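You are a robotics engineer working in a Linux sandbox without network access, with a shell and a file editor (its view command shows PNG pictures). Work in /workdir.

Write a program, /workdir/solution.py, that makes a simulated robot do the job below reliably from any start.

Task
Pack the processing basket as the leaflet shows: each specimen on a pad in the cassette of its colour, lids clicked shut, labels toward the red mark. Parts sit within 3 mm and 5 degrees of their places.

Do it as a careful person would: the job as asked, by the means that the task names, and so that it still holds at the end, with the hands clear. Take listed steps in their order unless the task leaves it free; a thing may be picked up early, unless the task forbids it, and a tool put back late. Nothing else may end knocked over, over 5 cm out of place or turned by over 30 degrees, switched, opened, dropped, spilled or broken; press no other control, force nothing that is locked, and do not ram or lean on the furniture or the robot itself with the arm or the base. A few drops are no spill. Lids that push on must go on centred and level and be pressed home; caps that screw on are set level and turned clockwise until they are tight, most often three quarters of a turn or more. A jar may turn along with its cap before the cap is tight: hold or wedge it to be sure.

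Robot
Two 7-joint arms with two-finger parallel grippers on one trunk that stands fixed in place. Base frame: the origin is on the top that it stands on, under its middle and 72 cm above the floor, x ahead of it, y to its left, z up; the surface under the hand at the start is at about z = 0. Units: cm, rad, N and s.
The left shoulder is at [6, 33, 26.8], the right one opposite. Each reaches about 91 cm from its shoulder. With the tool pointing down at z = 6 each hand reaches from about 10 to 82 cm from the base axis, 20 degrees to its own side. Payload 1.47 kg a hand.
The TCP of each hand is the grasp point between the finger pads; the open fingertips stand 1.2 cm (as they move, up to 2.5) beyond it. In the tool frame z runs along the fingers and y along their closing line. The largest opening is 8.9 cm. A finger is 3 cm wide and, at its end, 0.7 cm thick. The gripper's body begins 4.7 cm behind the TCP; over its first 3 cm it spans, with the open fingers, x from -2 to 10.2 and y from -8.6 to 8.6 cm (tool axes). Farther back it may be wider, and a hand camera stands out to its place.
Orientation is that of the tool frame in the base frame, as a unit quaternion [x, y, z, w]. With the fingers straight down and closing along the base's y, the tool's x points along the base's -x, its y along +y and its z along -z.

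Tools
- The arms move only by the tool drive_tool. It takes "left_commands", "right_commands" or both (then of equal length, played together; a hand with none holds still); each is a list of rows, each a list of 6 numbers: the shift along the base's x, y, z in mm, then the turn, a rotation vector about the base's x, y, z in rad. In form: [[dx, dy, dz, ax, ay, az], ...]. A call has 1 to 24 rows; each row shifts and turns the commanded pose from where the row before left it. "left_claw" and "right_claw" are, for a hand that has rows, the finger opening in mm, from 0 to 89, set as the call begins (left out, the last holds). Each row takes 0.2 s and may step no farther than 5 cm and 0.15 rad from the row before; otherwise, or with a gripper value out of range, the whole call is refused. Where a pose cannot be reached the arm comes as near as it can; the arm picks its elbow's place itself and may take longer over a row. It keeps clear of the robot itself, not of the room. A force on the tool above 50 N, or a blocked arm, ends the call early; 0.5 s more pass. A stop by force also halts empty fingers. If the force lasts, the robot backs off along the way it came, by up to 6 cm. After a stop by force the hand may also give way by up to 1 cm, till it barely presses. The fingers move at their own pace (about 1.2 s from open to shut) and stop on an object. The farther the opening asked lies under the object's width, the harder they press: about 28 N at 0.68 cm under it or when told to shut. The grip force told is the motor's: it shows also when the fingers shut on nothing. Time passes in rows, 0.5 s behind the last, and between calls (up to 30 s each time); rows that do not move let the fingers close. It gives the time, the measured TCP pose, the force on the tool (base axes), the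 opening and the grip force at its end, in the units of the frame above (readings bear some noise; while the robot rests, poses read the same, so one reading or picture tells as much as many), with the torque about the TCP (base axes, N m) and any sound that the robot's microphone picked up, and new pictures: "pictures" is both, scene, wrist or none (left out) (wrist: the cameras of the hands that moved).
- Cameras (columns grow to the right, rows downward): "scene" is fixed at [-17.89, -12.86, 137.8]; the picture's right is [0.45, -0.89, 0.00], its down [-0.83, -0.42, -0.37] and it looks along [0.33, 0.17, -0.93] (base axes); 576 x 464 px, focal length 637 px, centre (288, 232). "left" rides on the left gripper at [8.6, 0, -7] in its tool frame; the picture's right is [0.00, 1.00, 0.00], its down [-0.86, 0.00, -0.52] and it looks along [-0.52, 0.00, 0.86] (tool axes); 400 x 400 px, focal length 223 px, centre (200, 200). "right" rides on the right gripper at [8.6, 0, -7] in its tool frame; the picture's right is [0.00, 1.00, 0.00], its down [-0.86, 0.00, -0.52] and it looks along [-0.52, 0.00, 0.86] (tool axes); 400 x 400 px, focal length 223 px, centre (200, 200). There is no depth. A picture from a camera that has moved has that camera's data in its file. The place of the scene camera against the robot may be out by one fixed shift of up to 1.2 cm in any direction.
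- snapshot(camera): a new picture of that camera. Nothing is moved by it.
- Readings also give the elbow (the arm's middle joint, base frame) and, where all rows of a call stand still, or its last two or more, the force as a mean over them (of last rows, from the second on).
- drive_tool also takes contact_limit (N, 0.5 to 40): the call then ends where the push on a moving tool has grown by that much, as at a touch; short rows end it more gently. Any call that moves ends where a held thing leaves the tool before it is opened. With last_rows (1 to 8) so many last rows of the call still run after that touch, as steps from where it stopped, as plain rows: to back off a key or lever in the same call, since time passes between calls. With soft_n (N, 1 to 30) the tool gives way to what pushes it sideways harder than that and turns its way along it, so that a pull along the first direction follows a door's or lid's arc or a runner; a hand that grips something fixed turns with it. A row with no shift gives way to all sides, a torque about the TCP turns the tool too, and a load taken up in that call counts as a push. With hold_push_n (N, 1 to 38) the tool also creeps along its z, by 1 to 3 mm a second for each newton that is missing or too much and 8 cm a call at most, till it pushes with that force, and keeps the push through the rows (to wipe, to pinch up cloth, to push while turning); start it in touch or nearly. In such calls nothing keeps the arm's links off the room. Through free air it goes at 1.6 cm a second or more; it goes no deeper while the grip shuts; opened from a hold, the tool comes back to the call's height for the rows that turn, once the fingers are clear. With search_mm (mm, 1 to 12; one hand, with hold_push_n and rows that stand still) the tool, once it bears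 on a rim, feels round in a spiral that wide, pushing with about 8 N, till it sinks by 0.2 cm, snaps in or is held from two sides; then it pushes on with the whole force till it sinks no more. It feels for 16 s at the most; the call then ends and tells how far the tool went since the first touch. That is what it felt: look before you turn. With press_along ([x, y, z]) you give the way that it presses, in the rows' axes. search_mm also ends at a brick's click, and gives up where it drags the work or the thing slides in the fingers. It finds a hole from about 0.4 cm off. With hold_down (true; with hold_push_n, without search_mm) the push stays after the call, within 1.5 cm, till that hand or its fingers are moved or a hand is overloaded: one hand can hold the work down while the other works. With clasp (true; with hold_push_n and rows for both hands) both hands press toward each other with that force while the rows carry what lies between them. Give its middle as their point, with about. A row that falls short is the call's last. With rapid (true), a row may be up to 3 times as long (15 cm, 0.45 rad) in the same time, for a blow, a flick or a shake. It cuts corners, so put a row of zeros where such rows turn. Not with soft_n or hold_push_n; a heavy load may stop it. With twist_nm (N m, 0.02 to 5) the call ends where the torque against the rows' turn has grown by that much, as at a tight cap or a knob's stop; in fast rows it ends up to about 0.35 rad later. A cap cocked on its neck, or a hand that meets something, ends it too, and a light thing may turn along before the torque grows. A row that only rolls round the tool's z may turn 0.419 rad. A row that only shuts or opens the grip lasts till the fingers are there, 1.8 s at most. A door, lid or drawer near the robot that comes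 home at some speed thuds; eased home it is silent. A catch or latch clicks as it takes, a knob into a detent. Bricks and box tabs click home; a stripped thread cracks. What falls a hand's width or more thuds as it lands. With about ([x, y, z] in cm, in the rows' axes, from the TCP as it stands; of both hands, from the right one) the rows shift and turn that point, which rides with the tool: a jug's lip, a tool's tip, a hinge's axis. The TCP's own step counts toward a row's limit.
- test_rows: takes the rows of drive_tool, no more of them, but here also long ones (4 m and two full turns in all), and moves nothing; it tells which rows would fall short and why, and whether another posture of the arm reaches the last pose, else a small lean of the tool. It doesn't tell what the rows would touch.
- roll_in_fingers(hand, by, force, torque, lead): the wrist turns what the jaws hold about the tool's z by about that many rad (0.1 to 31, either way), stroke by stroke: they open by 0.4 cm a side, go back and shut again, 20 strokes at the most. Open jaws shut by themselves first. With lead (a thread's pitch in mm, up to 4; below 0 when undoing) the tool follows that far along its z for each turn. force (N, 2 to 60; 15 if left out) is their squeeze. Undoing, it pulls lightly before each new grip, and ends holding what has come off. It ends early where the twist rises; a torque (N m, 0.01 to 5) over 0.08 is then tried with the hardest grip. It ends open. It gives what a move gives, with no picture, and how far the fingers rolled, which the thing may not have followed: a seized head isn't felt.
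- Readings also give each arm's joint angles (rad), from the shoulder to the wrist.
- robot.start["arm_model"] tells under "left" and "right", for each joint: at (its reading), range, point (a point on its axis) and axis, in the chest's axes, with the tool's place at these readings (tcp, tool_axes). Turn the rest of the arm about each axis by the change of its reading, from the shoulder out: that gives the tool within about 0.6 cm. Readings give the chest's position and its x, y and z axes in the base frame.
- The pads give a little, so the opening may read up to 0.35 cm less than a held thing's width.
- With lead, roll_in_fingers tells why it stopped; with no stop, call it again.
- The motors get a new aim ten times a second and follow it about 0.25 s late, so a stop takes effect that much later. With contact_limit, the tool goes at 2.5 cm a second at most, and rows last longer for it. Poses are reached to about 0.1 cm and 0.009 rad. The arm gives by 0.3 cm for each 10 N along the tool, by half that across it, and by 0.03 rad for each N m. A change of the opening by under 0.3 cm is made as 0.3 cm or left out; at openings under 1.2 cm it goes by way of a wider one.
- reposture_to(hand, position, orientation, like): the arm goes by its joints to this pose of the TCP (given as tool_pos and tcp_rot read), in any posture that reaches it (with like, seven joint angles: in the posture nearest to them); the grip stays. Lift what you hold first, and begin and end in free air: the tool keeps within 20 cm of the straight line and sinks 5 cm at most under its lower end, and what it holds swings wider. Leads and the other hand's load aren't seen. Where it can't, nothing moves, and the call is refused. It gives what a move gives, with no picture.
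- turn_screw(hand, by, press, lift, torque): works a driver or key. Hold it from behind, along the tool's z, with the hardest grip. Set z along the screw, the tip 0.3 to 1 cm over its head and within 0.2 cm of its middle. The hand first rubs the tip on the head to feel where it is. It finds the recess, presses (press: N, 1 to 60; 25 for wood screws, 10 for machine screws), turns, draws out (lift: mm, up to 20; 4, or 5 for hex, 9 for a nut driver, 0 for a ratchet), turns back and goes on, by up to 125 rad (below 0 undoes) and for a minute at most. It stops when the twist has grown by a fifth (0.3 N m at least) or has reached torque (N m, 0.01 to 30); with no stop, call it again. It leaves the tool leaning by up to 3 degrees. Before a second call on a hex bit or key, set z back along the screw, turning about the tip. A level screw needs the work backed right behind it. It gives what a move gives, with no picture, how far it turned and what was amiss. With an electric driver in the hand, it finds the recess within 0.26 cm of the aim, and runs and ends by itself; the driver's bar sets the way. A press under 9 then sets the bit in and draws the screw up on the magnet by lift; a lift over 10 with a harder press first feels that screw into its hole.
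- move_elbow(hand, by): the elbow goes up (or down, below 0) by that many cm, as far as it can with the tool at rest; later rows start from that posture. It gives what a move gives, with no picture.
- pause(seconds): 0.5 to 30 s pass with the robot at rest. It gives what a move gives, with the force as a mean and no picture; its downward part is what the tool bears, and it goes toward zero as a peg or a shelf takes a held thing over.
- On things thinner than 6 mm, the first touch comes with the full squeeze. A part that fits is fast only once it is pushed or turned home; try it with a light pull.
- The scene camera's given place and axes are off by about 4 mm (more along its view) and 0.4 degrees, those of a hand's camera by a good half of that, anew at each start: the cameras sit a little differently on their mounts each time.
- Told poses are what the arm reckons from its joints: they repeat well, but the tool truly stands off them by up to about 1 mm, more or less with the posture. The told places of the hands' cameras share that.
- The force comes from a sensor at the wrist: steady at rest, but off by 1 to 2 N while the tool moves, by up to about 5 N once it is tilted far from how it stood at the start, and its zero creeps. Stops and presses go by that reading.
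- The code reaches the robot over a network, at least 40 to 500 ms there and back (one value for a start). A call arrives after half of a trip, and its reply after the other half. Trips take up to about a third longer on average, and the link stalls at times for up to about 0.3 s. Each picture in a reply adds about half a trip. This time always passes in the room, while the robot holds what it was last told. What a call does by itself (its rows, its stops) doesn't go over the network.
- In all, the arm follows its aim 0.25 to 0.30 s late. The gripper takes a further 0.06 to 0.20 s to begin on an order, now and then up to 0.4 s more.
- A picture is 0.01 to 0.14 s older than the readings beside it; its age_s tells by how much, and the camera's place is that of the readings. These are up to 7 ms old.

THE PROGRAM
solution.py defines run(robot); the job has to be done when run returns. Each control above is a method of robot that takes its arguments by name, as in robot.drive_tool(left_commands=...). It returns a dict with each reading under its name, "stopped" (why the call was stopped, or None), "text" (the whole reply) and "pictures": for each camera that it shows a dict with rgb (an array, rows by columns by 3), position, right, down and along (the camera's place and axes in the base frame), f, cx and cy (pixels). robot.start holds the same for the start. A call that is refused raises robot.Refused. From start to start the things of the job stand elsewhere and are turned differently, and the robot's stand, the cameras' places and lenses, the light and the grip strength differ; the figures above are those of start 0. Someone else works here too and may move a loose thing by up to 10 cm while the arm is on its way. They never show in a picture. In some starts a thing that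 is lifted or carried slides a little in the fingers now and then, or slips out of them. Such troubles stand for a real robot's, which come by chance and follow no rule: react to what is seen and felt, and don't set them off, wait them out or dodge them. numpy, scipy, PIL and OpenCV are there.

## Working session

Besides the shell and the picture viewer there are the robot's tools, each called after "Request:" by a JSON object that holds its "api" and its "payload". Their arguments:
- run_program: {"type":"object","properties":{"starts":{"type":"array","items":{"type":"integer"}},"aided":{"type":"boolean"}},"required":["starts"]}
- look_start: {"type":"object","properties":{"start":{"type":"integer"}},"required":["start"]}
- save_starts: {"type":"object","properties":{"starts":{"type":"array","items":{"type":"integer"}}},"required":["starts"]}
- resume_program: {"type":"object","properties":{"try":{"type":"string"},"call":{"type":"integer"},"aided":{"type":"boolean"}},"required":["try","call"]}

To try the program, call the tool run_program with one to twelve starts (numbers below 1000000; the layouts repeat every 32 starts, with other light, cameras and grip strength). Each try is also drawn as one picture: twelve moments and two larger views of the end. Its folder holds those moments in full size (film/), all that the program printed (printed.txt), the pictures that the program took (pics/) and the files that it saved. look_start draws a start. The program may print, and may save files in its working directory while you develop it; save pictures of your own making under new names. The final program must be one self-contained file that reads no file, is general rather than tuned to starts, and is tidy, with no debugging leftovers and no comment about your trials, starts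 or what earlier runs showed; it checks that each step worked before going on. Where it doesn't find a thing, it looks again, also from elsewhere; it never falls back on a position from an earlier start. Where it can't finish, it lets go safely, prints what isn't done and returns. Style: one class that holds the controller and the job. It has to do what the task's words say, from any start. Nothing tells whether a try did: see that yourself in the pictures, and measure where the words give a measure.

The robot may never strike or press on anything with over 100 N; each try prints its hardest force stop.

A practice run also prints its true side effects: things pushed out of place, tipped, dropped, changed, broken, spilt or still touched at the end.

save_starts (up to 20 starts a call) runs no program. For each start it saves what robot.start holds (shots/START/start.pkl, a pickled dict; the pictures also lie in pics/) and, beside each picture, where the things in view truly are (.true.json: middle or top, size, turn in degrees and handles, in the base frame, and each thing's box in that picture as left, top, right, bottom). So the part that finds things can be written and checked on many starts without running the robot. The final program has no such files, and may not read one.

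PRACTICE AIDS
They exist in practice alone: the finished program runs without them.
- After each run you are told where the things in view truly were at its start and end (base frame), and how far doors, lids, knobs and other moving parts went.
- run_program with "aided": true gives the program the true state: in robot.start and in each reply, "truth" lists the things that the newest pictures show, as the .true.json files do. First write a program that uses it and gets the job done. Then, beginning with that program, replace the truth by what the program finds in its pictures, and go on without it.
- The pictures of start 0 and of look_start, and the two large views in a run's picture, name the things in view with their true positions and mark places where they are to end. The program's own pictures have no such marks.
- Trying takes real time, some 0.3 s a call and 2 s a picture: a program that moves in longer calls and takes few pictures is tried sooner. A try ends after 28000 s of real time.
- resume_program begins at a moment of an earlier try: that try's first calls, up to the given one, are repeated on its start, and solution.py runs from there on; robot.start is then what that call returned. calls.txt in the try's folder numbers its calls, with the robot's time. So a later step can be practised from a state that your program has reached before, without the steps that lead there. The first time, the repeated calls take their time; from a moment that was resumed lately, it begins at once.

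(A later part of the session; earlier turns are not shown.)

View /tmp/a.png

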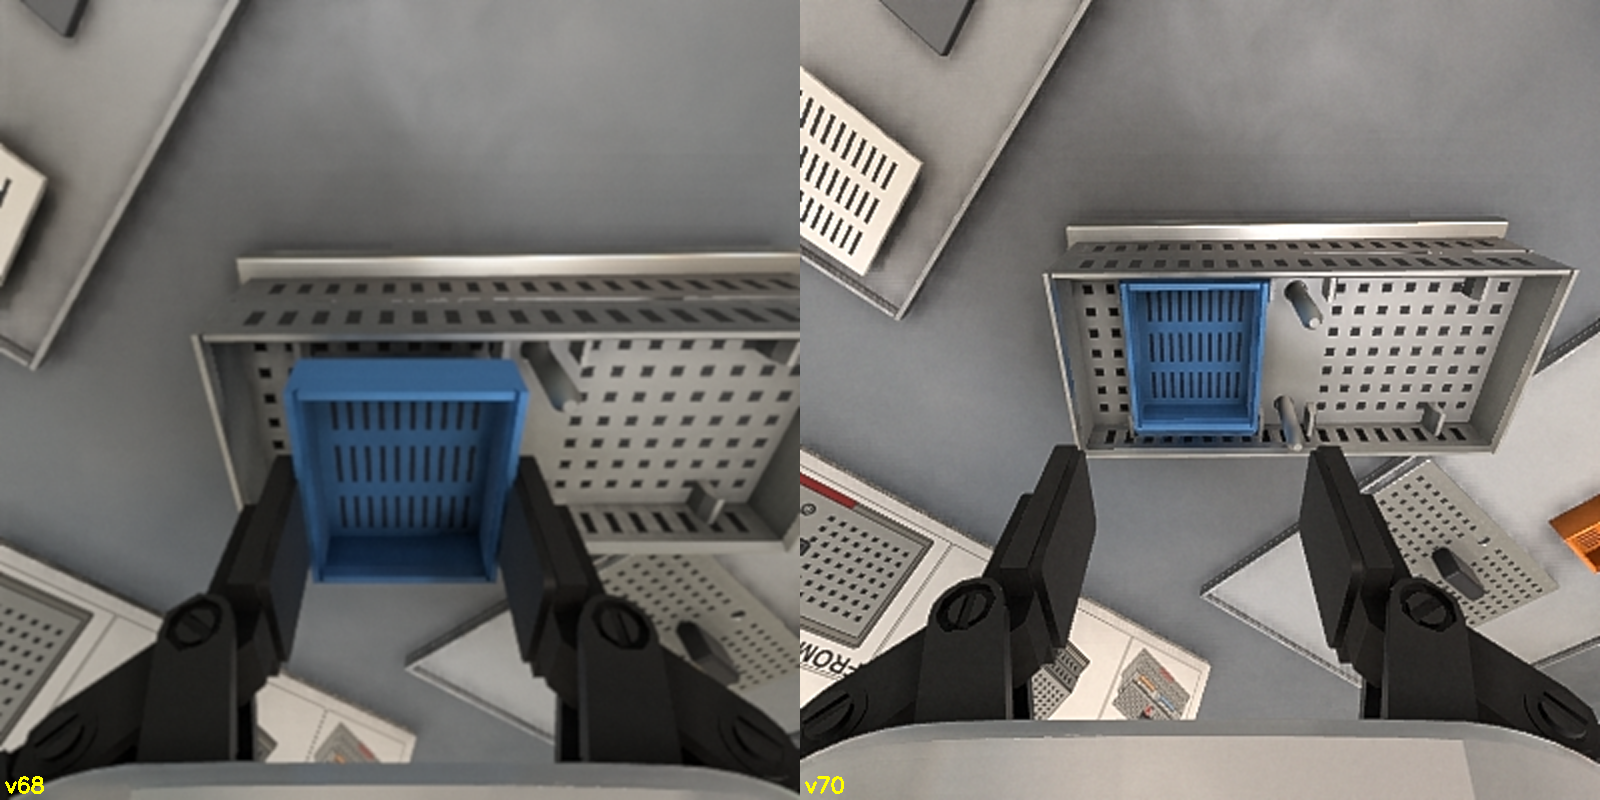

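```bash
cd /workdir; wc -l dev/*.py; sed -n 1,330p dev/main.py
```

```text
    69 dev/debug.py
    28 dev/e1.py
    38 dev/e2.py
    26 dev/e3.py
    31 dev/e4.py
    39 dev/e5.py
    44 dev/e6.py
    85 dev/geo.py
    27 dev/kin.py
    16 dev/leaf.py
   968 dev/main.py
   958 dev/main_v1.py
    10 dev/mont.py
   125 dev/motion.py
    29 dev/off.py
    11 dev/show.py
    39 dev/tv1.py
    10 dev/tv2.py
    10 dev/tv3.py
   184 dev/vision.py
    49 dev/xlib.py
  2796 total
"""Packs the processing basket: two tiers of cassettes, each with pad, specimen and lid, then the cover.

Lengths are in cm, angles in rad. A pose is a 4x4 matrix; a part's frame lies in the middle of its underside.
"""
from types import SimpleNamespace as Record

import cv2
import numpy as np
from numpy.linalg import inv, norm
from scipy.optimize import least_squares
from scipy.spatial.transform import Rotation


def frame(shift=(0, 0, 0), turn=(0, 0, 0)):
    pose = np.eye(4)
    pose[:3, :3] = cv2.Rodrigues(np.array(turn, float))[0]
    pose[:3, 3] = shift
    return pose


def upright(x, y, z, yaw=0.0):
    return frame((x, y, z), (0, 0, yaw))


def raised(pose, dz):
    return upright(0, 0, dz) @ pose


def at_height(pose, z):
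    return raised(pose, z - pose[2, 3])


def carry(pose, points):
    return np.asarray(points) @ pose[:3, :3].T + pose[:3, 3]


def turn_of(pose):
    return Rotation.from_matrix(pose[:3, :3]).as_rotvec()


def yaw_of(pose):
    return np.arctan2(-pose[0, 1], pose[1, 1])


def tilt_of(pose):
    return np.arccos(min(1.0, abs(pose[2, 2])))


def apart(a, b):
    return norm(a[:2, 3] - b[:2, 3])


def wrap(angle, period=2 * np.pi):
    return (angle + period / 2) % period - period / 2


def finger_tip(opening):
    """How far the fingertips stand beyond the TCP: the fingers swing on 5.5 cm links."""
    return np.sqrt(5.5 ** 2 - (opening / 2 - 0.89) ** 2) - 3.0


def mirrored(*boxes):
    """Boxes (x0, x1, y0, y1, z0, z1) with their mirror images in x and y."""
    return sorted({(*sorted((a * x0, a * x1)), *sorted((b * y0, b * y1)), z0, z1)
                   for x0, x1, y0, y1, z0, z1 in boxes for a in (1, -1) for b in (1, -1)})


def holes(z):
    return [(side * (1.8 + 0.95 * i), 0.95 * j, z, 0.185, 0.185)
            for side in (-1, 1) for i in range(8) for j in range(-3, 4)]


def slots(y, z):
    return [(0.4 * i - 1.8, y + 1.8 * j, z, 0.075, 0.65) for i in range(10) for j in (-1, 0, 1)]


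def rack(z):
    """Floor, walls and ribs of a tier whose floor lies at z."""
    return mirrored((-9.4, 9.4, -4.15, 4.15, z - 0.3, z - 0.02), (-9.4, 9.4, 3.85, 4.15, z, z + 2.25),
                    (9.1, 9.4, -4.15, 4.15, z, z + 2.25), (1.1, 1.4, 2.65, 3.85, z, z + 1.3),
                    (6.8, 7.1, 2.65, 3.85, z, z + 1.3))


def shape(size, solids, marks=(), hull=(), cell=0.2, step=6, period=np.pi):
    """solids hide what lies behind them, marks are dark (x, y, z, half x, half y), hull gives the coloured outline;
    cell and step (degrees) set the grain of the coarse search, period is the turn after which it fits again."""
    return Record(size=np.array(size), solids=np.array(solids), marks=np.reshape(marks, (-1, 5)),
                  hull=np.reshape(hull, (-1, 3)), cell=cell, step=np.radians(step), period=period)


SHAPES = {
    'basket': shape((18.8, 8.3, 4.0), rack(1.8) + mirrored((-0.35, 0.35, 2.35, 3.05, 1.8, 7.7)), holes(1.8),
                    cell=0.95 / 8, step=2),
    'tier': shape((18.8, 8.3, 2.6), rack(0.3), holes(0.3), cell=0.95 / 8, step=2),
    'cover': shape((18.8, 8.3, 2.8), [(-9.4, 9.4, -4.15, 4.15, 0, 0.28), (-2, 2, -0.65, 0.65, 0.3, 2.8)], holes(0.3),
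                   cell=0.95 / 8, step=2),
    'cassette': shape((5.2, 7.5, 1.7),
                      [(2.3, 2.6, -2.45, 3.75, 0, 1.7), (-2.6, -2.3, -2.45, 3.75, 0, 1.7),
                       (-2.6, 2.6, 3.45, 3.75, 0, 1.7), (-2.6, 2.6, -2.45, -2.15, 0, 1.7),
                       (-2.6, 2.6, -3.1, -2.45, 0, 1.0), (-2.6, 2.6, -3.75, 3.75, 0, 0.18)], slots(0.65, 0.2),
                      [(x, y, z) for x in (-2.6, 2.6)
                       for y, z in ((3.75, 0), (3.75, 1.7), (-2.45, 1.7), (-3.75, 0.35), (-3.75, 0))],
                      period=2 * np.pi),
    'lid': shape((5.2, 6.2, 0.6), [(-2.6, 2.6, -3.1, 3.1, 0.2, 0.58)], slots(0, 0.63), cell=0.1, step=3),
    'pad': shape((4.4, 5.4, 0.4), [(-2.2, 2.2, -2.7, 2.7, 0, 0.4)],
                 hull=[(x, y, z) for x in (-2.2, 2.2) for y in (-2.7, 2.7) for z in (0.12, 0.4)]),
    'specimen': shape((3.8, 3.8, 0.7), [(-1.7, 1.7, -1.7, 1.7, 0, 0.7)],
                      hull=[(1.87 * np.cos(a), 1.87 * np.sin(a), z) for a in np.arange(24) * np.pi / 12
                            for z in (0, 0.7)], step=360, period=2 * np.pi),
}

# Hue (typical, from, to) and least saturation.
COLOURS = {'orange': (24, 8, 36, 0.5), 'yellow': (48, 36, 72, 0.45), 'green': (135, 95, 168, 0.22),
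           'teal': (191, 170, 203, 0.3), 'blue': (214, 203, 240, 0.28), 'red': (358, 335, 372, 0.4)}

# across: the tool's yaw on the part; tips: fingertip height over its underside; room: extra opening to come down
# with; squeeze: opening asked under its width; rests: heights of the table, a tray and the part's own stand.
GRIPS = {
    'cassette': Record(across=np.pi / 2, width=5.2, tips=0.7, room=0.7, squeeze=0.7, rests=(0, 0.4)),
    'pad': Record(across=np.pi / 2, width=4.4, tips=0.15, room=1.0, squeeze=0.5, rests=(0, 0.4, 1.1)),
    'specimen': Record(across=np.pi / 2, width=3.8, tips=0.25, room=1.2, squeeze=0.35, rests=(0, 0.4, 0.9)),
    'lid': Record(across=np.pi / 2, width=5.2, tips=0.3, room=1.0, squeeze=0.7, rests=(0, 0.4, 1.1)),
    'tier': Record(across=0, width=8.3, tips=1.1, room=0.6, squeeze=0.7, rests=(0, 0.4)),
    'cover': Record(across=0, width=1.3, tips=1.1, room=1.4, squeeze=0.7, rests=(0, 0.4)),
}

# The leaflet: floor height and cassette colours (at -x and +x, the red mark being at -y) of each tier.
TIERS = ((1.8, ('yellow', 'green')), (4.3, ('blue', 'orange')))
SEAT_X, CAVITY_Y, TIER_Z, COVER_Z = 4.1, 0.65, 4.0, 6.6

HANDS = ('left', 'right')
DOWN = frame(turn=(0, np.pi, 0))
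TRAVEL_Z = 13.0
LEVEL = (1.0, 1.0, 0.06, 0.004, 0.004, 0.1)  # slack of a fit for what stands level at a known height
LOOSE = (1.0, 1.0, 0.6, 0.1, 0.1, 0.1)


def part(kind, colour=None, pose=np.eye(4)):
    return Record(kind=kind, colour=colour, shape=SHAPES[kind], pose=pose)


class Setback(Exception):
    """A step did not work."""


class BasketPacker:
    def __init__(self, robot):
        self.robot = robot
        self.state = dict(robot.start)
        self.arms = robot.start['arm_model']
        self.aim = {hand: self.tool(hand) for hand in HANDS}
        self.mount = {hand: np.eye(4) for hand in HANDS}
        self.parked = set()
        self.held = None                # the part in the fingers; its pose is in the tool frame
        self.basket = None
        self.packed = [part('basket')]  # poses in the basket's frame, from the bottom up
        self.sightings = []             # loose parts as last seen
        self.tray_yaw = 0.0

    # ------------------------------------------------------------------ kinematics

    def tool(self, hand):
        return frame(self.state[hand + '_tool_pos'], Rotation.from_quat(self.state[hand + '_tcp_rot']).as_rotvec())

    def joints(self, hand):
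        return np.array(self.state[hand + '_joint angles'])

    def polar(self, hand, pose):
        """Distance and bearing of a pose from the hand's shoulder."""
        x, y = pose[:2, 3] - self.arms[hand]['point'][0][:2]
        return np.hypot(x, y), np.arctan2(y, x)

    def outward(self, hand, distance, bearing, z):
        """The tool pointing down at a place about the shoulder, its camera away from it."""
        x, y, _ = self.arms[hand]['point'][0]
        return upright(x, y, z, bearing) @ upright(distance, 0, 0, np.pi) @ DOWN

    def twist(self, hand, pose):
        return wrap(yaw_of(pose) - self.polar(hand, pose)[1] - np.pi)

    def roll_sense(self, hand):
        arm = self.arms[hand]
        return -np.sign(np.dot(arm['axis'][6], arm['tool_axes'][2]))

    def forward(self, hand, joints):
        arm = self.arms[hand]
        link, points, axes = frame(self.state['chest position']), [], []
        for point, axis, angle in zip(arm['point'], arm['axis'], joints - arm['at']):
            points.append(carry(link, point))
            axes.append(link[:3, :3] @ axis)
            link = link @ frame(point, np.multiply(axis, angle)) @ frame(np.negative(point))
        tool = frame(arm['tcp'])
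        tool[:3, :3] = np.transpose(arm['tool_axes'])
        return link @ tool, np.array(points), np.array(axes)

    def inverse(self, hand, pose, joints):
        low, high = np.transpose(self.arms[hand]['range']) + [[0.02], [-0.02]]
        joints = np.clip(joints, low, high)
        for _ in range(40):
            tool, points, axes = self.forward(hand, joints)
            error = np.r_[(pose - tool)[:3, 3] / 30, turn_of(pose @ inv(tool))]
            if abs(error).max() < 2e-3:
                return joints
            jacobian = np.c_[np.cross(axes, tool[:3, 3] - points) / 30, axes].T
            for _ in range(2):
                step = jacobian.T @ np.linalg.solve(jacobian @ jacobian.T + 1e-4 * np.eye(6), error)
                jacobian = jacobian * ~((joints <= low) & (step < 0) | (joints >= high) & (step > 0))
            joints = np.clip(joints + step * min(1, 0.5 / abs(step).max()), low, high)
        return None

    def posture(self, hand, pose, wrist):
        """Joint angles with the elbow up, or None. wrist is 0 for the usual posture and 1 or -1 for those
        with the wrist turned over, which reach closer to the shoulder."""
        sense = self.roll_sense(hand)
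        roll = wrap(sense * self.twist(hand, pose) - np.pi * wrist)
        seed = (-sense * self.polar(hand, pose)[1], 0, 0, 2.3, 2.9 * wrist, -0.8 if wrist else 0.8)
        for last in (roll, -roll)[:1 + (abs(roll) > 2.8)]:
            joints = self.inverse(hand, pose, seed + (last,))
            if joints is not None and self.wrist(joints) == wrist:
                return joints
        return None

    @staticmethod
    def wrist(joints):
        return int(np.sign(joints[4])) if joints[5] < 0 else 0

    def plans(self, hand, poses):
        """(strain, joint angles at the first pose) for each posture that serves all the poses, the easiest first."""
        plans = []
        for wrist in (0, 1, -1):
            postures = [self.posture(hand, pose, wrist) for pose in poses]
            if all(joints is not None for joints in postures):
                strain = max(3 * abs(np.sin(joints[4])) + 3 * max(0, 1.2 - joints[3]) for joints in postures)
                plans.append((strain + abs(wrist) + 0.2 * (wrist != self.wrist(self.joints(hand))), postures[0]))
        return sorted(plans, key=lambda plan: plan[0])

    def strain(self, hand, pose):
        """How awkward a pose is for this hand; its camera is best on the robot's side, but clear of it."""
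        camera = carry(pose, (10, 0, 0))[:2]
        crowding = sum(max(0, 17 - norm(camera - body)) for body in ((0, 0), self.arms[hand]['point'][0][:2]))
        plans = self.plans(hand, [pose])
        return (plans[0][0] if plans else np.inf) + crowding / 2 + norm(camera) / 50

    # ------------------------------------------------------------------ motion

    @staticmethod
    def between(start, goal, step=3.5):
        """Poses along a straight line."""
        shift, turn = (goal - start)[:3, 3], turn_of(goal @ inv(start))
        count = max(1, int(np.ceil(max(norm(shift) / step, norm(turn) / 0.14))))
        return [frame(start[:3, 3] + shift * k, turn * k) @ frame(turn=turn_of(start))
                for k in np.arange(1, count + 1) / count]

    def rows(self, hand, path):
        return [np.r_[(b - a)[:3, 3] * 10, turn_of(b @ inv(a))].tolist() for a, b in zip([self.aim[hand]] + path, path)]

    def arrive(self, hand, reply, goal):
        """Takes in the reply to a move; False if it ended early."""
        self.state.update({'heard': None, **reply})
        self.parked.discard(hand)
        whole = not reply['stopped'] and 'short' not in reply['text']
        self.aim[hand] = goal if whole and goal is not None else self.tool(hand)
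        self.check_hold(hand)
        return whole

    def drive(self, hand, path, **options):
        for first in range(0, len(path), 24):
            piece = path[first:first + 24]
            reply = self.robot.drive_tool(**{hand + '_commands': self.rows(hand, piece)}, **options)
            if not self.arrive(hand, reply, None if 'hold_push_n' in options else piece[-1]):
                return False
        return True

    def move(self, hand, goal, step=3.5):
        if not self.drive(hand, self.between(self.aim[hand], goal, step) + [goal]):
            raise Setback(f'the {hand} hand was stopped on its way')

    def feel(self, hand, goal, step=0.15, force=3):
        """Moves slowly to the goal; True if something is touched before."""
        return not self.drive(hand, self.between(self.aim[hand], goal, step), contact_limit=force)

    def set_opening(self, hand, opening):
        self.drive(hand, [self.aim[hand]], **{hand + '_claw': min(89.0, opening * 10)})

    def reachable(self, hand, path):
        return not path or 'fall short' not in self.robot.test_rows(**{hand + '_commands': self.rows(hand, path)})['text']

    def swing(self, hand, joints, goal=None):
        """Goes by the joints; between two postures with the same wrist the tool stays level and does not sink."""
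        goal = self.forward(hand, joints)[0] if goal is None else goal
        try:
            reply = self.robot.reposture_to(hand=hand, position=goal[:3, 3].tolist(), like=joints.tolist(),
                                            orientation=Rotation.from_matrix(goal[:3, :3]).as_quat().tolist())
        except self.robot.Refused:
            return False
        if not self.arrive(hand, reply, goal):
            raise Setback(f'the {hand} hand was stopped on its way')
        return True

    def turn_wrist(self, hand, wrist):
        """Changes the wrist's posture in small steps near the shoulder, where the tool has room to swing."""
        while (now := self.wrist(self.joints(hand))) != wrist:
            gate = self.outward(hand, 22, np.clip(self.polar(hand, self.aim[hand])[1], -0.4, 0.4), TRAVEL_Z + 1)
            ends = [self.posture(hand, gate, side) for side in (now, 0 if now else wrist)]
            if not all(self.swing(hand, joints) for joints in np.linspace(*ends, 4)):
                return False
        return True

    def rise(self, hand):
        if self.aim[hand][2, 3] < TRAVEL_Z - 0.1:
            self.move(hand, at_height(self.aim[hand], TRAVEL_Z))

    def travel(self, hand, goal, then=()):
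        """Goes to a pose above everything, in a posture that also serves for the poses that are to follow."""
        for _, joints in self.plans(hand, [goal, *then]):
            self.rise(hand)
            if self.turn_wrist(hand, self.wrist(joints)) and self.swing(hand, joints, goal) \
                    and self.reachable(hand, list(then)):
                return True
        return False

    def park(self, hand):
        if hand not in self.parked:
            self.travel(hand, self.outward(hand, 26, 0.15 if hand == 'left' else -0.15, 30))
            self.parked.add(hand)

    def make_way(self, hand):
        self.park(HANDS[hand == 'left'])

    # ------------------------------------------------------------------ pictures
```

```bash
cd /workdir; sed -n 330,660p dev/main.py
```

```text
    # ------------------------------------------------------------------ pictures

    def look(self, hand):
        """A white-balanced picture of the hand's camera, with maps of its dark marks and its colours."""
        picture = self.robot.snapshot(camera=hand)['pictures'][hand]
        rgb = picture['rgb'].astype('f4') + 1
        level = rgb.mean(2)
        rgb /= np.median((rgb / level[..., None])[(level > 45) & (level < 235)], 0)
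        rgb = cv2.GaussianBlur(rgb, (0, 0), 0.5)
        grey = rgb.mean(2)
        band = cv2.GaussianBlur(grey, (0, 0), 3) - grey
        dark = band / np.sqrt(cv2.GaussianBlur(band ** 2, (0, 0), 5) + (2 + 0.03 * grey) ** 2)
        maps = {'grey': grey, 'dark': np.clip(dark, -1.5, 1.5)}
        hue, saturation, value = cv2.split(cv2.cvtColor(cv2.GaussianBlur(rgb, (0, 0), 0.6), cv2.COLOR_RGB2HSV))
        for name, (_, low, high, least) in COLOURS.items():
            maps[name] = ((hue - low) % 360 < high - low) * (value > 22) * np.clip((saturation - least) * 10 + 0.5, 0, 1)
        axes = np.transpose([picture['right'], picture['down'], picture['along']])
        told = frame(picture['position'], Rotation.from_matrix(axes).as_rotvec())
        lens = np.array([[picture['f'], 0, picture['cx'] - 0.5], [0, picture['f'], picture['cy'] - 0.5], [0, 0, 1]])
        half, tip = self.state[hand + '_width'] / 2, finger_tip(self.state[hand + '_width'])
        gripper = mirrored((-1.5, 1.5, half - 0.1, half + 1.1, tip - 5, tip), (-2, 2, half + 0.4, 8, -6, tip - 3.2))
        return Record(rgb=rgb, maps=maps, told=told, eye=told @ self.mount[hand], lens=lens, tool=self.tool(hand),
                      gripper=np.array(gripper + [(-2, 6.8, -9, 9, -9, -6.6)]))

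    @staticmethod
    def project(view, points):
        seen = carry(inv(view.eye), points) @ view.lens.T
        return seen[..., :2] / np.maximum(seen[..., 2:], 1e-3)

    def sample(self, view, image, points):
        pixels = self.project(view, points).astype('f4').reshape(len(points), -1, 2)
        return cv2.remap(image, pixels, None, cv2.INTER_LINEAR).reshape(points.shape[:-1])

    def visible(self, view, points, parts):
        """Which points lie in the picture, hidden neither by the parts nor by the gripper."""
        pixels = self.project(view, points)
        seen = ((pixels > 3) & (pixels < np.array(view.rgb.shape[1::-1]) - 4)).all(1)
        for pose, boxes in [(p.pose, p.shape.solids) for p in parts] + [(view.tool, view.gripper)]:
            start = carry(inv(pose), points)
            ray = carry(inv(pose), view.eye[:3, 3]) - start + 1e-9
            crossings = (boxes.reshape(-1, 1, 3, 2) - start[..., None]) / ray[..., None]
            enter, leave = crossings.min(3).max(2), crossings.max(3).min(2)
            seen &= ~((enter < leave) & (leave > 0.004) & (enter < 1)).any(0)
        return seen

    @staticmethod
    def placed(parts, pose):
        return [Record(**{**vars(p), 'pose': pose @ p.pose}) for p in parts]

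    @staticmethod
    def template(parts):
        """The look of a stack of parts from above: weights on the picture's maps, each at its height."""
        cell = parts[0].shape.cell
        nx, ny = np.ceil((parts[0].shape.size[:2] / 2 + 0.9) / cell).astype(int)
        grid = np.dstack(np.meshgrid(np.arange(-nx, nx + 1) * cell, np.arange(-ny, ny + 1) * cell, 0))
        open_above, layers = np.ones(grid.shape[:2], bool), {}
        for p in reversed(parts):
            x, y, _ = np.moveaxis(carry(inv(p.pose), grid + [0, 0, p.pose[2, 3]]), 2, 0)
            length, breadth, height = p.shape.size
            ring = p.kind == 'specimen'
            outside = np.hypot(x, y) - length / 2 if ring else np.maximum(abs(x) - length / 2, abs(y) - breadth / 2)
            if len(p.shape.marks) and cell < 0.15:
                ink = sum(np.clip((hx - abs(x - mx)) / cell + 0.5, 0, 1) * np.clip((hy - abs(y - my)) / cell + 0.5, 0, 1)
                          for mx, my, _, hx, hy in p.shape.marks)
                plate = open_above & (outside < (0 if p.kind == 'lid' else -0.4))
                if (ink * plate).sum() > 1:
                    key = 'dark', round(p.pose[2, 3] + p.shape.marks[0, 2], 1)
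                    layers[key] = layers.get(key, 0) + (ink - ink[plate].mean()) * plate
            inside = open_above & (outside < 0) & (outside > (-0.45 if ring else -9))
            if p.colour and inside.sum() * cell ** 2 > 3:
                around = (outside > 0.3) & (outside < 0.9) | (outside < -0.7) & ring
                key = p.colour, round(p.pose[2, 3] + 0.7 * height, 1)
                layers[key] = layers.get(key, 0) + (inside / inside.sum() - around / around.sum()) * 4 / cell ** 2
            open_above &= outside > 0
        total = sum(weights[weights > 0].sum() for weights in layers.values())
        return [(name, z, (weights / total).astype('f4')) for (name, z), weights in layers.items()]

    def search(self, view, parts, guess, radius, spread, count=1):
        """The best (score, pose) matches within radius and spread (rad) of the guess, in its plane."""
        base, layers = parts[0].shape, self.template(parts)
        cell, gap = base.cell, 0.8 * base.size[:2].min()
        reach = int(radius / cell)
        ny, nx = np.array(layers[0][2].shape) // 2 + reach
        matches = []
        for turn in np.arange(-int(spread / base.step), int(spread / base.step) + 1) * base.step:
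            pose, scores = guess @ upright(0, 0, 0, turn), 0
            camera = view.lens @ (inv(view.eye) @ pose)[:3]
            for name, z, weights in layers:
                homography = camera @ [[cell, 0, -nx * cell], [0, cell, -ny * cell], [0, 0, z], [0, 0, 1]]
                flat = cv2.warpPerspective(view.maps[name], homography, (2 * nx + 1, 2 * ny + 1),
                                           flags=cv2.INTER_LINEAR | cv2.WARP_INVERSE_MAP)
                scores = scores + cv2.matchTemplate(flat, weights, cv2.TM_CCORR)
            for _ in range(count):
                _, score, _, (u, v) = cv2.minMaxLoc(scores)
                matches.append((score, pose @ upright((u - reach) * cell, (v - reach) * cell, 0)))
                cv2.circle(scores, (u, v), int(gap / cell), -9, -1)
        best = []
        for score, pose in sorted(matches, key=lambda match: -match[0]):
            if len(best) < count and all(apart(pose, other) > gap for _, other in best):
                best.append((score, pose))
        return best

    @staticmethod
    def tint(colour, against=None):
        """Weights on red, green and blue that show a colour and ignore grey and the colour against which it lies."""
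        def chroma(name):
            rgb = cv2.cvtColor(np.float32([[[COLOURS[name][0], 1, 1]]]), cv2.COLOR_HSV2RGB)[0, 0]
            return (rgb - rgb.mean()) / norm(rgb - rgb.mean())
        weights = chroma(colour)
        if against:
            weights = weights - max(0, weights @ chroma(against)) * chroma(against)
        return weights / (weights @ chroma(colour))

    def outline(self, view, p):
        """Points on a part's outline as the camera sees it, with the directions across and along it."""
        corners = carry(p.pose, p.shape.hull)
        ring = corners[cv2.convexHull(self.project(view, corners).astype('f4'), returnPoints=False)[:, 0]]
        points, along = [], []
        for a, b in zip(ring, np.roll(ring, -1, 0)):
            count = int(norm(b - a) / 0.42)
            points += [a + (b - a) * (k + 0.5) / count for k in range(count)]
            along += [(b - a) / norm(b - a)] * count
        points, along = np.reshape(points, (-1, 3)), np.reshape(along, (-1, 3))
        across = np.cross(along, points - view.eye[:3, 3])
        across *= (np.sign(((points - corners.mean(0)) * across).sum(1)) / norm(across, axis=1))[:, None]
        return points, across, 0.12 * along

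    def probe(self, view, image, points, across, along, half, span):
        """Scans across marks of a given half width, or across outlines (half = 0).

        Each row holds the expected point, the pixel where it was found, the picture's direction across it and a weight.
        """
        offsets = np.linspace(-span, span, 21)

        def profile(shift):
            lines = points[:, None] + across[:, None] * (offsets + shift)[:, None]
            return self.sample(view, image, lines[:, :, None] + along[:, None, None] * [[-1], [0], [1]]).mean(2)

        if half:
            light = profile(half + 0.07) + profile(-half - 0.07)
            contrast = (light - profile(half - 0.07) - profile(0.07 - half)) / (light.mean(1, keepdims=True) + 10)
        else:
            inner = profile(-0.06)
            contrast = (inner - profile(0.06)) / (abs(np.percentile(inner, 75)) + 15)
        peak = contrast.argmax(1).clip(1, len(offsets) - 2)
        before, top, after = (contrast[np.arange(len(points)), peak + k] for k in (-1, 0, 1))
        nudge = np.clip((after - before) / (4 * top - 2 * before - 2 * after + 1e-6), -1, 1)
        found = points + across * (offsets[peak] + nudge * span / 10)[:, None]
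        pixels = self.project(view, found)
        tangent = self.project(view, found + 0.1 * along) - pixels
        weight = (top >= np.maximum(before, after)) * (top > 0.05) * np.clip(top / max(np.median(top), 0.1), 0, 1)
        return np.c_[points, pixels, tangent[:, ::-1] * [1, -1] / norm(tangent, axis=1)[:, None], weight]

    def measure(self, view, parts, span, around, against):
        """Probes the parts' visible marks; the outline serves where there are none, and for a wide span."""
        rows = [np.zeros((0, 8))]
        for p in parts:
            marks = p.shape.marks
            if len(marks) and (span < 0.3 or not p.colour):
                points = carry(p.pose, marks[:, :3])
                for axis in (0, 1):
                    half, across = marks[0, 3 + axis], p.pose[None, :3, axis]
                    along = p.pose[None, :3, 1 - axis] * marks[0, 4 - axis] / 2
                    seen = np.all([self.visible(view, points + side * across * (half + 0.08), parts + around)
                                   for side in (1, -1)], 0)
                    if seen.any():
                        rows.append(self.probe(view, view.maps['grey'], points[seen], across, along, half,
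                                               min(span, 2.5 * half)))
            elif len(parts) == 1:
                points, across, along = self.outline(view, p)
                seen = self.visible(view, points + 0.05 * across, around)
                if seen.any():
                    rows.append(self.probe(view, view.rgb @ self.tint(p.colour, against), points[seen], across[seen],
                                           along[seen], 0, span))
        return np.vstack(rows)

    def fit(self, views, parts, pose, slack, around=(), against=None):
        """Refines a pose by robust least squares; slack is how far it may shift and turn in its own axes.

        The result has the pose, and the count and share of the probes that agree with it.
        """
        rough = parts[0].kind == 'specimen'
        noise, slack = (1.5 if rough else 0.3), np.r_[slack, 0.03 if rough else 1e-5]
        start, change = pose, np.zeros(7)
        for span in (0.5, 0.35, 0.2, 0.2) if parts[0].colour else (0.28, 0.2):
            found = [self.measure(view, self.placed(parts, pose), span, list(around), against) for view in views]
            local = [carry(inv(pose), rows[:, :3]) for rows in found]
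            weight = np.concatenate([rows[:, 7] for rows in found])

            def errors(x):
                moved = start @ frame(x[:3], x[3:6]) @ np.diag([1 + x[6], 1 + x[6], 1, 1])
                return np.concatenate([((self.project(view, carry(moved, points)) - rows[:, 3:5]) * rows[:, 5:7]).sum(1)
                                       for view, points, rows in zip(views, local, found)])

            for width in np.maximum((12 * span, 5 * span, 0), 2 * noise):
                error = errors(change)
                slopes = np.array([errors(change + step) - error for step in 1e-4 * np.eye(7)]) / 1e-4
                trust = weight / (1 + (error / width) ** 2) / (3 * noise ** 2)
                change = change - np.linalg.solve(slopes * trust @ slopes.T + np.diag(slack ** -2.0),
                                                  slopes * trust @ error + change / slack ** 2)
            pose = start @ frame(change[:3], change[3:6])
        agree = (weight > 0) & (abs(errors(change)) < 2.5 * noise)
        return Record(pose=pose, count=agree.sum(), probes=len(agree), share=agree.sum() / max(len(agree), 12))

    def lock(self, view, parts, pose, slack, around=(), against=None):
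        """A fit that has not slipped by a row of holes or slots: it moves on while a neighbouring one is better."""
        best = self.fit([view], parts, pose, slack, around, against)
        pitch = 0.4 if parts[0].kind in ('cassette', 'lid') else 0.95
        for _ in range(4 if parts[0].colour is None and best.share > 0.4 else 0):
            fits = [self.fit([view], parts, best.pose @ upright(x * pitch, y * pitch, 0), slack, around)
                    for x, y in ((1, 0), (-1, 0), (0, 1), (0, -1))]
            rival = max(fits, key=lambda fit: 3 * fit.count - 2 * fit.probes)
            if 3 * (rival.count - best.count) <= 2 * (rival.probes - best.probes):
                break
            best = rival
        return best

    # ------------------------------------------------------------------ finding things

    def is_kind(self, view, kind, pose):
        """Tells a lid from a cassette, and basket, tier and cover from each other: their marks are alike."""
        def mean(name, points):
            return self.sample(view, view.maps[name], carry(pose, points)).mean()

        if kind == 'lid':
            return sum(mean(colour, SHAPES['lid'].marks[:, :3]) for colour in COLOURS) < 0.3
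        if kind in ('tier', 'cover'):
            handle = mean('grey', [(x, y, 2.6) for x in (-1.2, 0, 1.2) for y in (-0.2, 0.2)])
            plate = mean('grey', [(x, y, 0.3) for x in (-4.2, -3.2, 3.2, 4.2) for y in (-1.4, 1.4)])
            return pose[2, 3] < 1 and (handle < 0.6 * plate) == (kind == 'cover')
        return kind != 'basket' or pose[2, 3] > 1

    def in_basket(self, pose):
        return self.basket is not None and (abs(carry(inv(self.basket), pose[:3, 3])[:2]) < (9, 4)).all()

    def detect(self, view, kind, colour, centre, radius):
        """Loose parts of one kind within radius of a point on the table, the surest first."""
        found = []
        if kind in ('basket', 'tier', 'cover'):
            for score, pose in self.search(view, [part('tier')], upright(*centre, 0.9), radius, np.pi / 2, 3):
                fit = self.lock(view, [part('tier')], pose, LOOSE[:3] + (0.03, 0.03, 0.1))
                if score > 0.3 and fit.share > 0.6 and fit.count > 40 and self.is_kind(view, kind, fit.pose):
                    found.append(raised(fit.pose, -1.5) if kind == 'basket' else fit.pose)
        else:
            guess = upright(*centre, GRIPS[kind].rests[-1], self.tray_yaw)
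            least = {'cassette': 0.6, 'pad': 0.6, 'specimen': 0.22, 'lid': 0.45}[kind]
            found = [pose for score, pose in self.search(view, [part(kind, colour)], guess, radius, np.pi / 2, 5)
                     if score > least and self.is_kind(view, kind, pose)]
        return [part(kind, colour, pose) for pose in found if kind == 'basket' or not self.in_basket(pose)]

    def stations(self, kind):
        """Places to look from, those where this kind most likely lies first."""
        side = {'basket': 0, 'cassette': 1, 'tier': 1, 'cover': 1}.get(kind, -1)
        spots = [(x, y) for y in (37, 5, -27) for x in (39, 28)]
        spots.sort(key=lambda spot: abs(spot[1] - 5 - 32 * side))
        spots += [(33, 52), (33, -45), (20, 15), (20, -15)]
        return [('left' if y > 0 else 'right', upright(x, y, 28, np.pi) @ DOWN) for x, y in spots]

    def survey(self, kind, colour):
        """Yields loose parts of one kind: first those seen before, then what shows from one station after another."""
        def known():
            while match := next((p for p in self.sightings if (p.kind, p.colour) == (kind, colour)), None):
                self.sightings = [p for p in self.sightings if p is not match]
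                yield match

        yield from known()
        for hand, station in self.stations(kind):
            self.make_way(hand)
            if self.travel(hand, station):
                view = self.look(hand)
                self.sightings += self.detect(view, kind, colour, carry(view.tool, (-2, 0, 0))[:2], 30)
                yield from known()

    def inspect(self, view, item):
        """The pose of a loose part in a close view, near where it was last seen or else anywhere; None if not there."""
        alone = [part(item.kind, item.colour)]
        guess = upright(*item.pose[:3, 3], yaw_of(item.pose))

        def candidates():
            yield from (pose for _, pose in self.search(view, alone, guess, 2, 0.15))
            found = self.detect(view, item.kind, item.colour, guess[:2, 3], 13)
            yield from sorted((p.pose for p in found), key=lambda pose: apart(pose, guess))

        for pose in candidates():
            turns = (0, np.pi) if item.kind == 'cassette' else (0,)
            fit = max((self.lock(view, alone, pose @ upright(0, 0, 0, turn), LOOSE) for turn in turns),
                      key=lambda fit: fit.count)
            if fit.share > 0.75 and fit.count > 18 and self.is_kind(view, item.kind, fit.pose):
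                return fit.pose
        return None

    def track_basket(self, view, around=(), wide=True):
        """Updates the basket's pose from a view; False if it does not show."""
        for radius, spread in ((1.5, 0.08), (13, np.pi / 2))[:1 + wide]:
            pose = self.search(view, self.packed, upright(*self.basket[:2, 3], 0, yaw_of(self.basket)), radius, spread)
            fit = self.lock(view, self.packed, pose[0][1], LEVEL, around)
            if fit.share > 0.7 and fit.count > 15:
                self.basket = fit.pose
                return True
        return False

    def find_basket(self):
        for seen in self.survey('basket', None):
            self.basket = seen.pose
            if all(self.calibrate(hand) for hand in HANDS[::-1]):
                return
        raise Setback('the basket was not found')

    def calibrate(self, hand):
        """Circles over the basket to learn how the camera sits on the hand, and on which side the red mark is."""
        self.make_way(hand)
        self.set_opening(hand, 8.9)
        for _ in range(4):
            views, poses = [], []
            distance, bearing = self.polar(hand, self.basket)
            for twist in np.radians((-135, -45, 45, 135)):
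                if self.travel(hand, self.outward(hand, distance, bearing, TRAVEL_Z) @ upright(0, 0, 0, -twist)):
                    view = self.look(hand)
                    if not self.track_basket(view):
                        break
                    views.append(view)
                    poses.append(self.fit([view], self.packed, self.basket, LOOSE).pose)
                    if apart(poses[0], poses[-1]) > 1.5:
                        break
            if len(views) > 2 and self.solve_mount(hand, views, poses) and self.read_mark(views):
                return True
        return False

    def solve_mount(self, hand, views, poses):
        corners = [(x, y, 1.8) for x in (-6, 6) for y in (-3, 3)]
```

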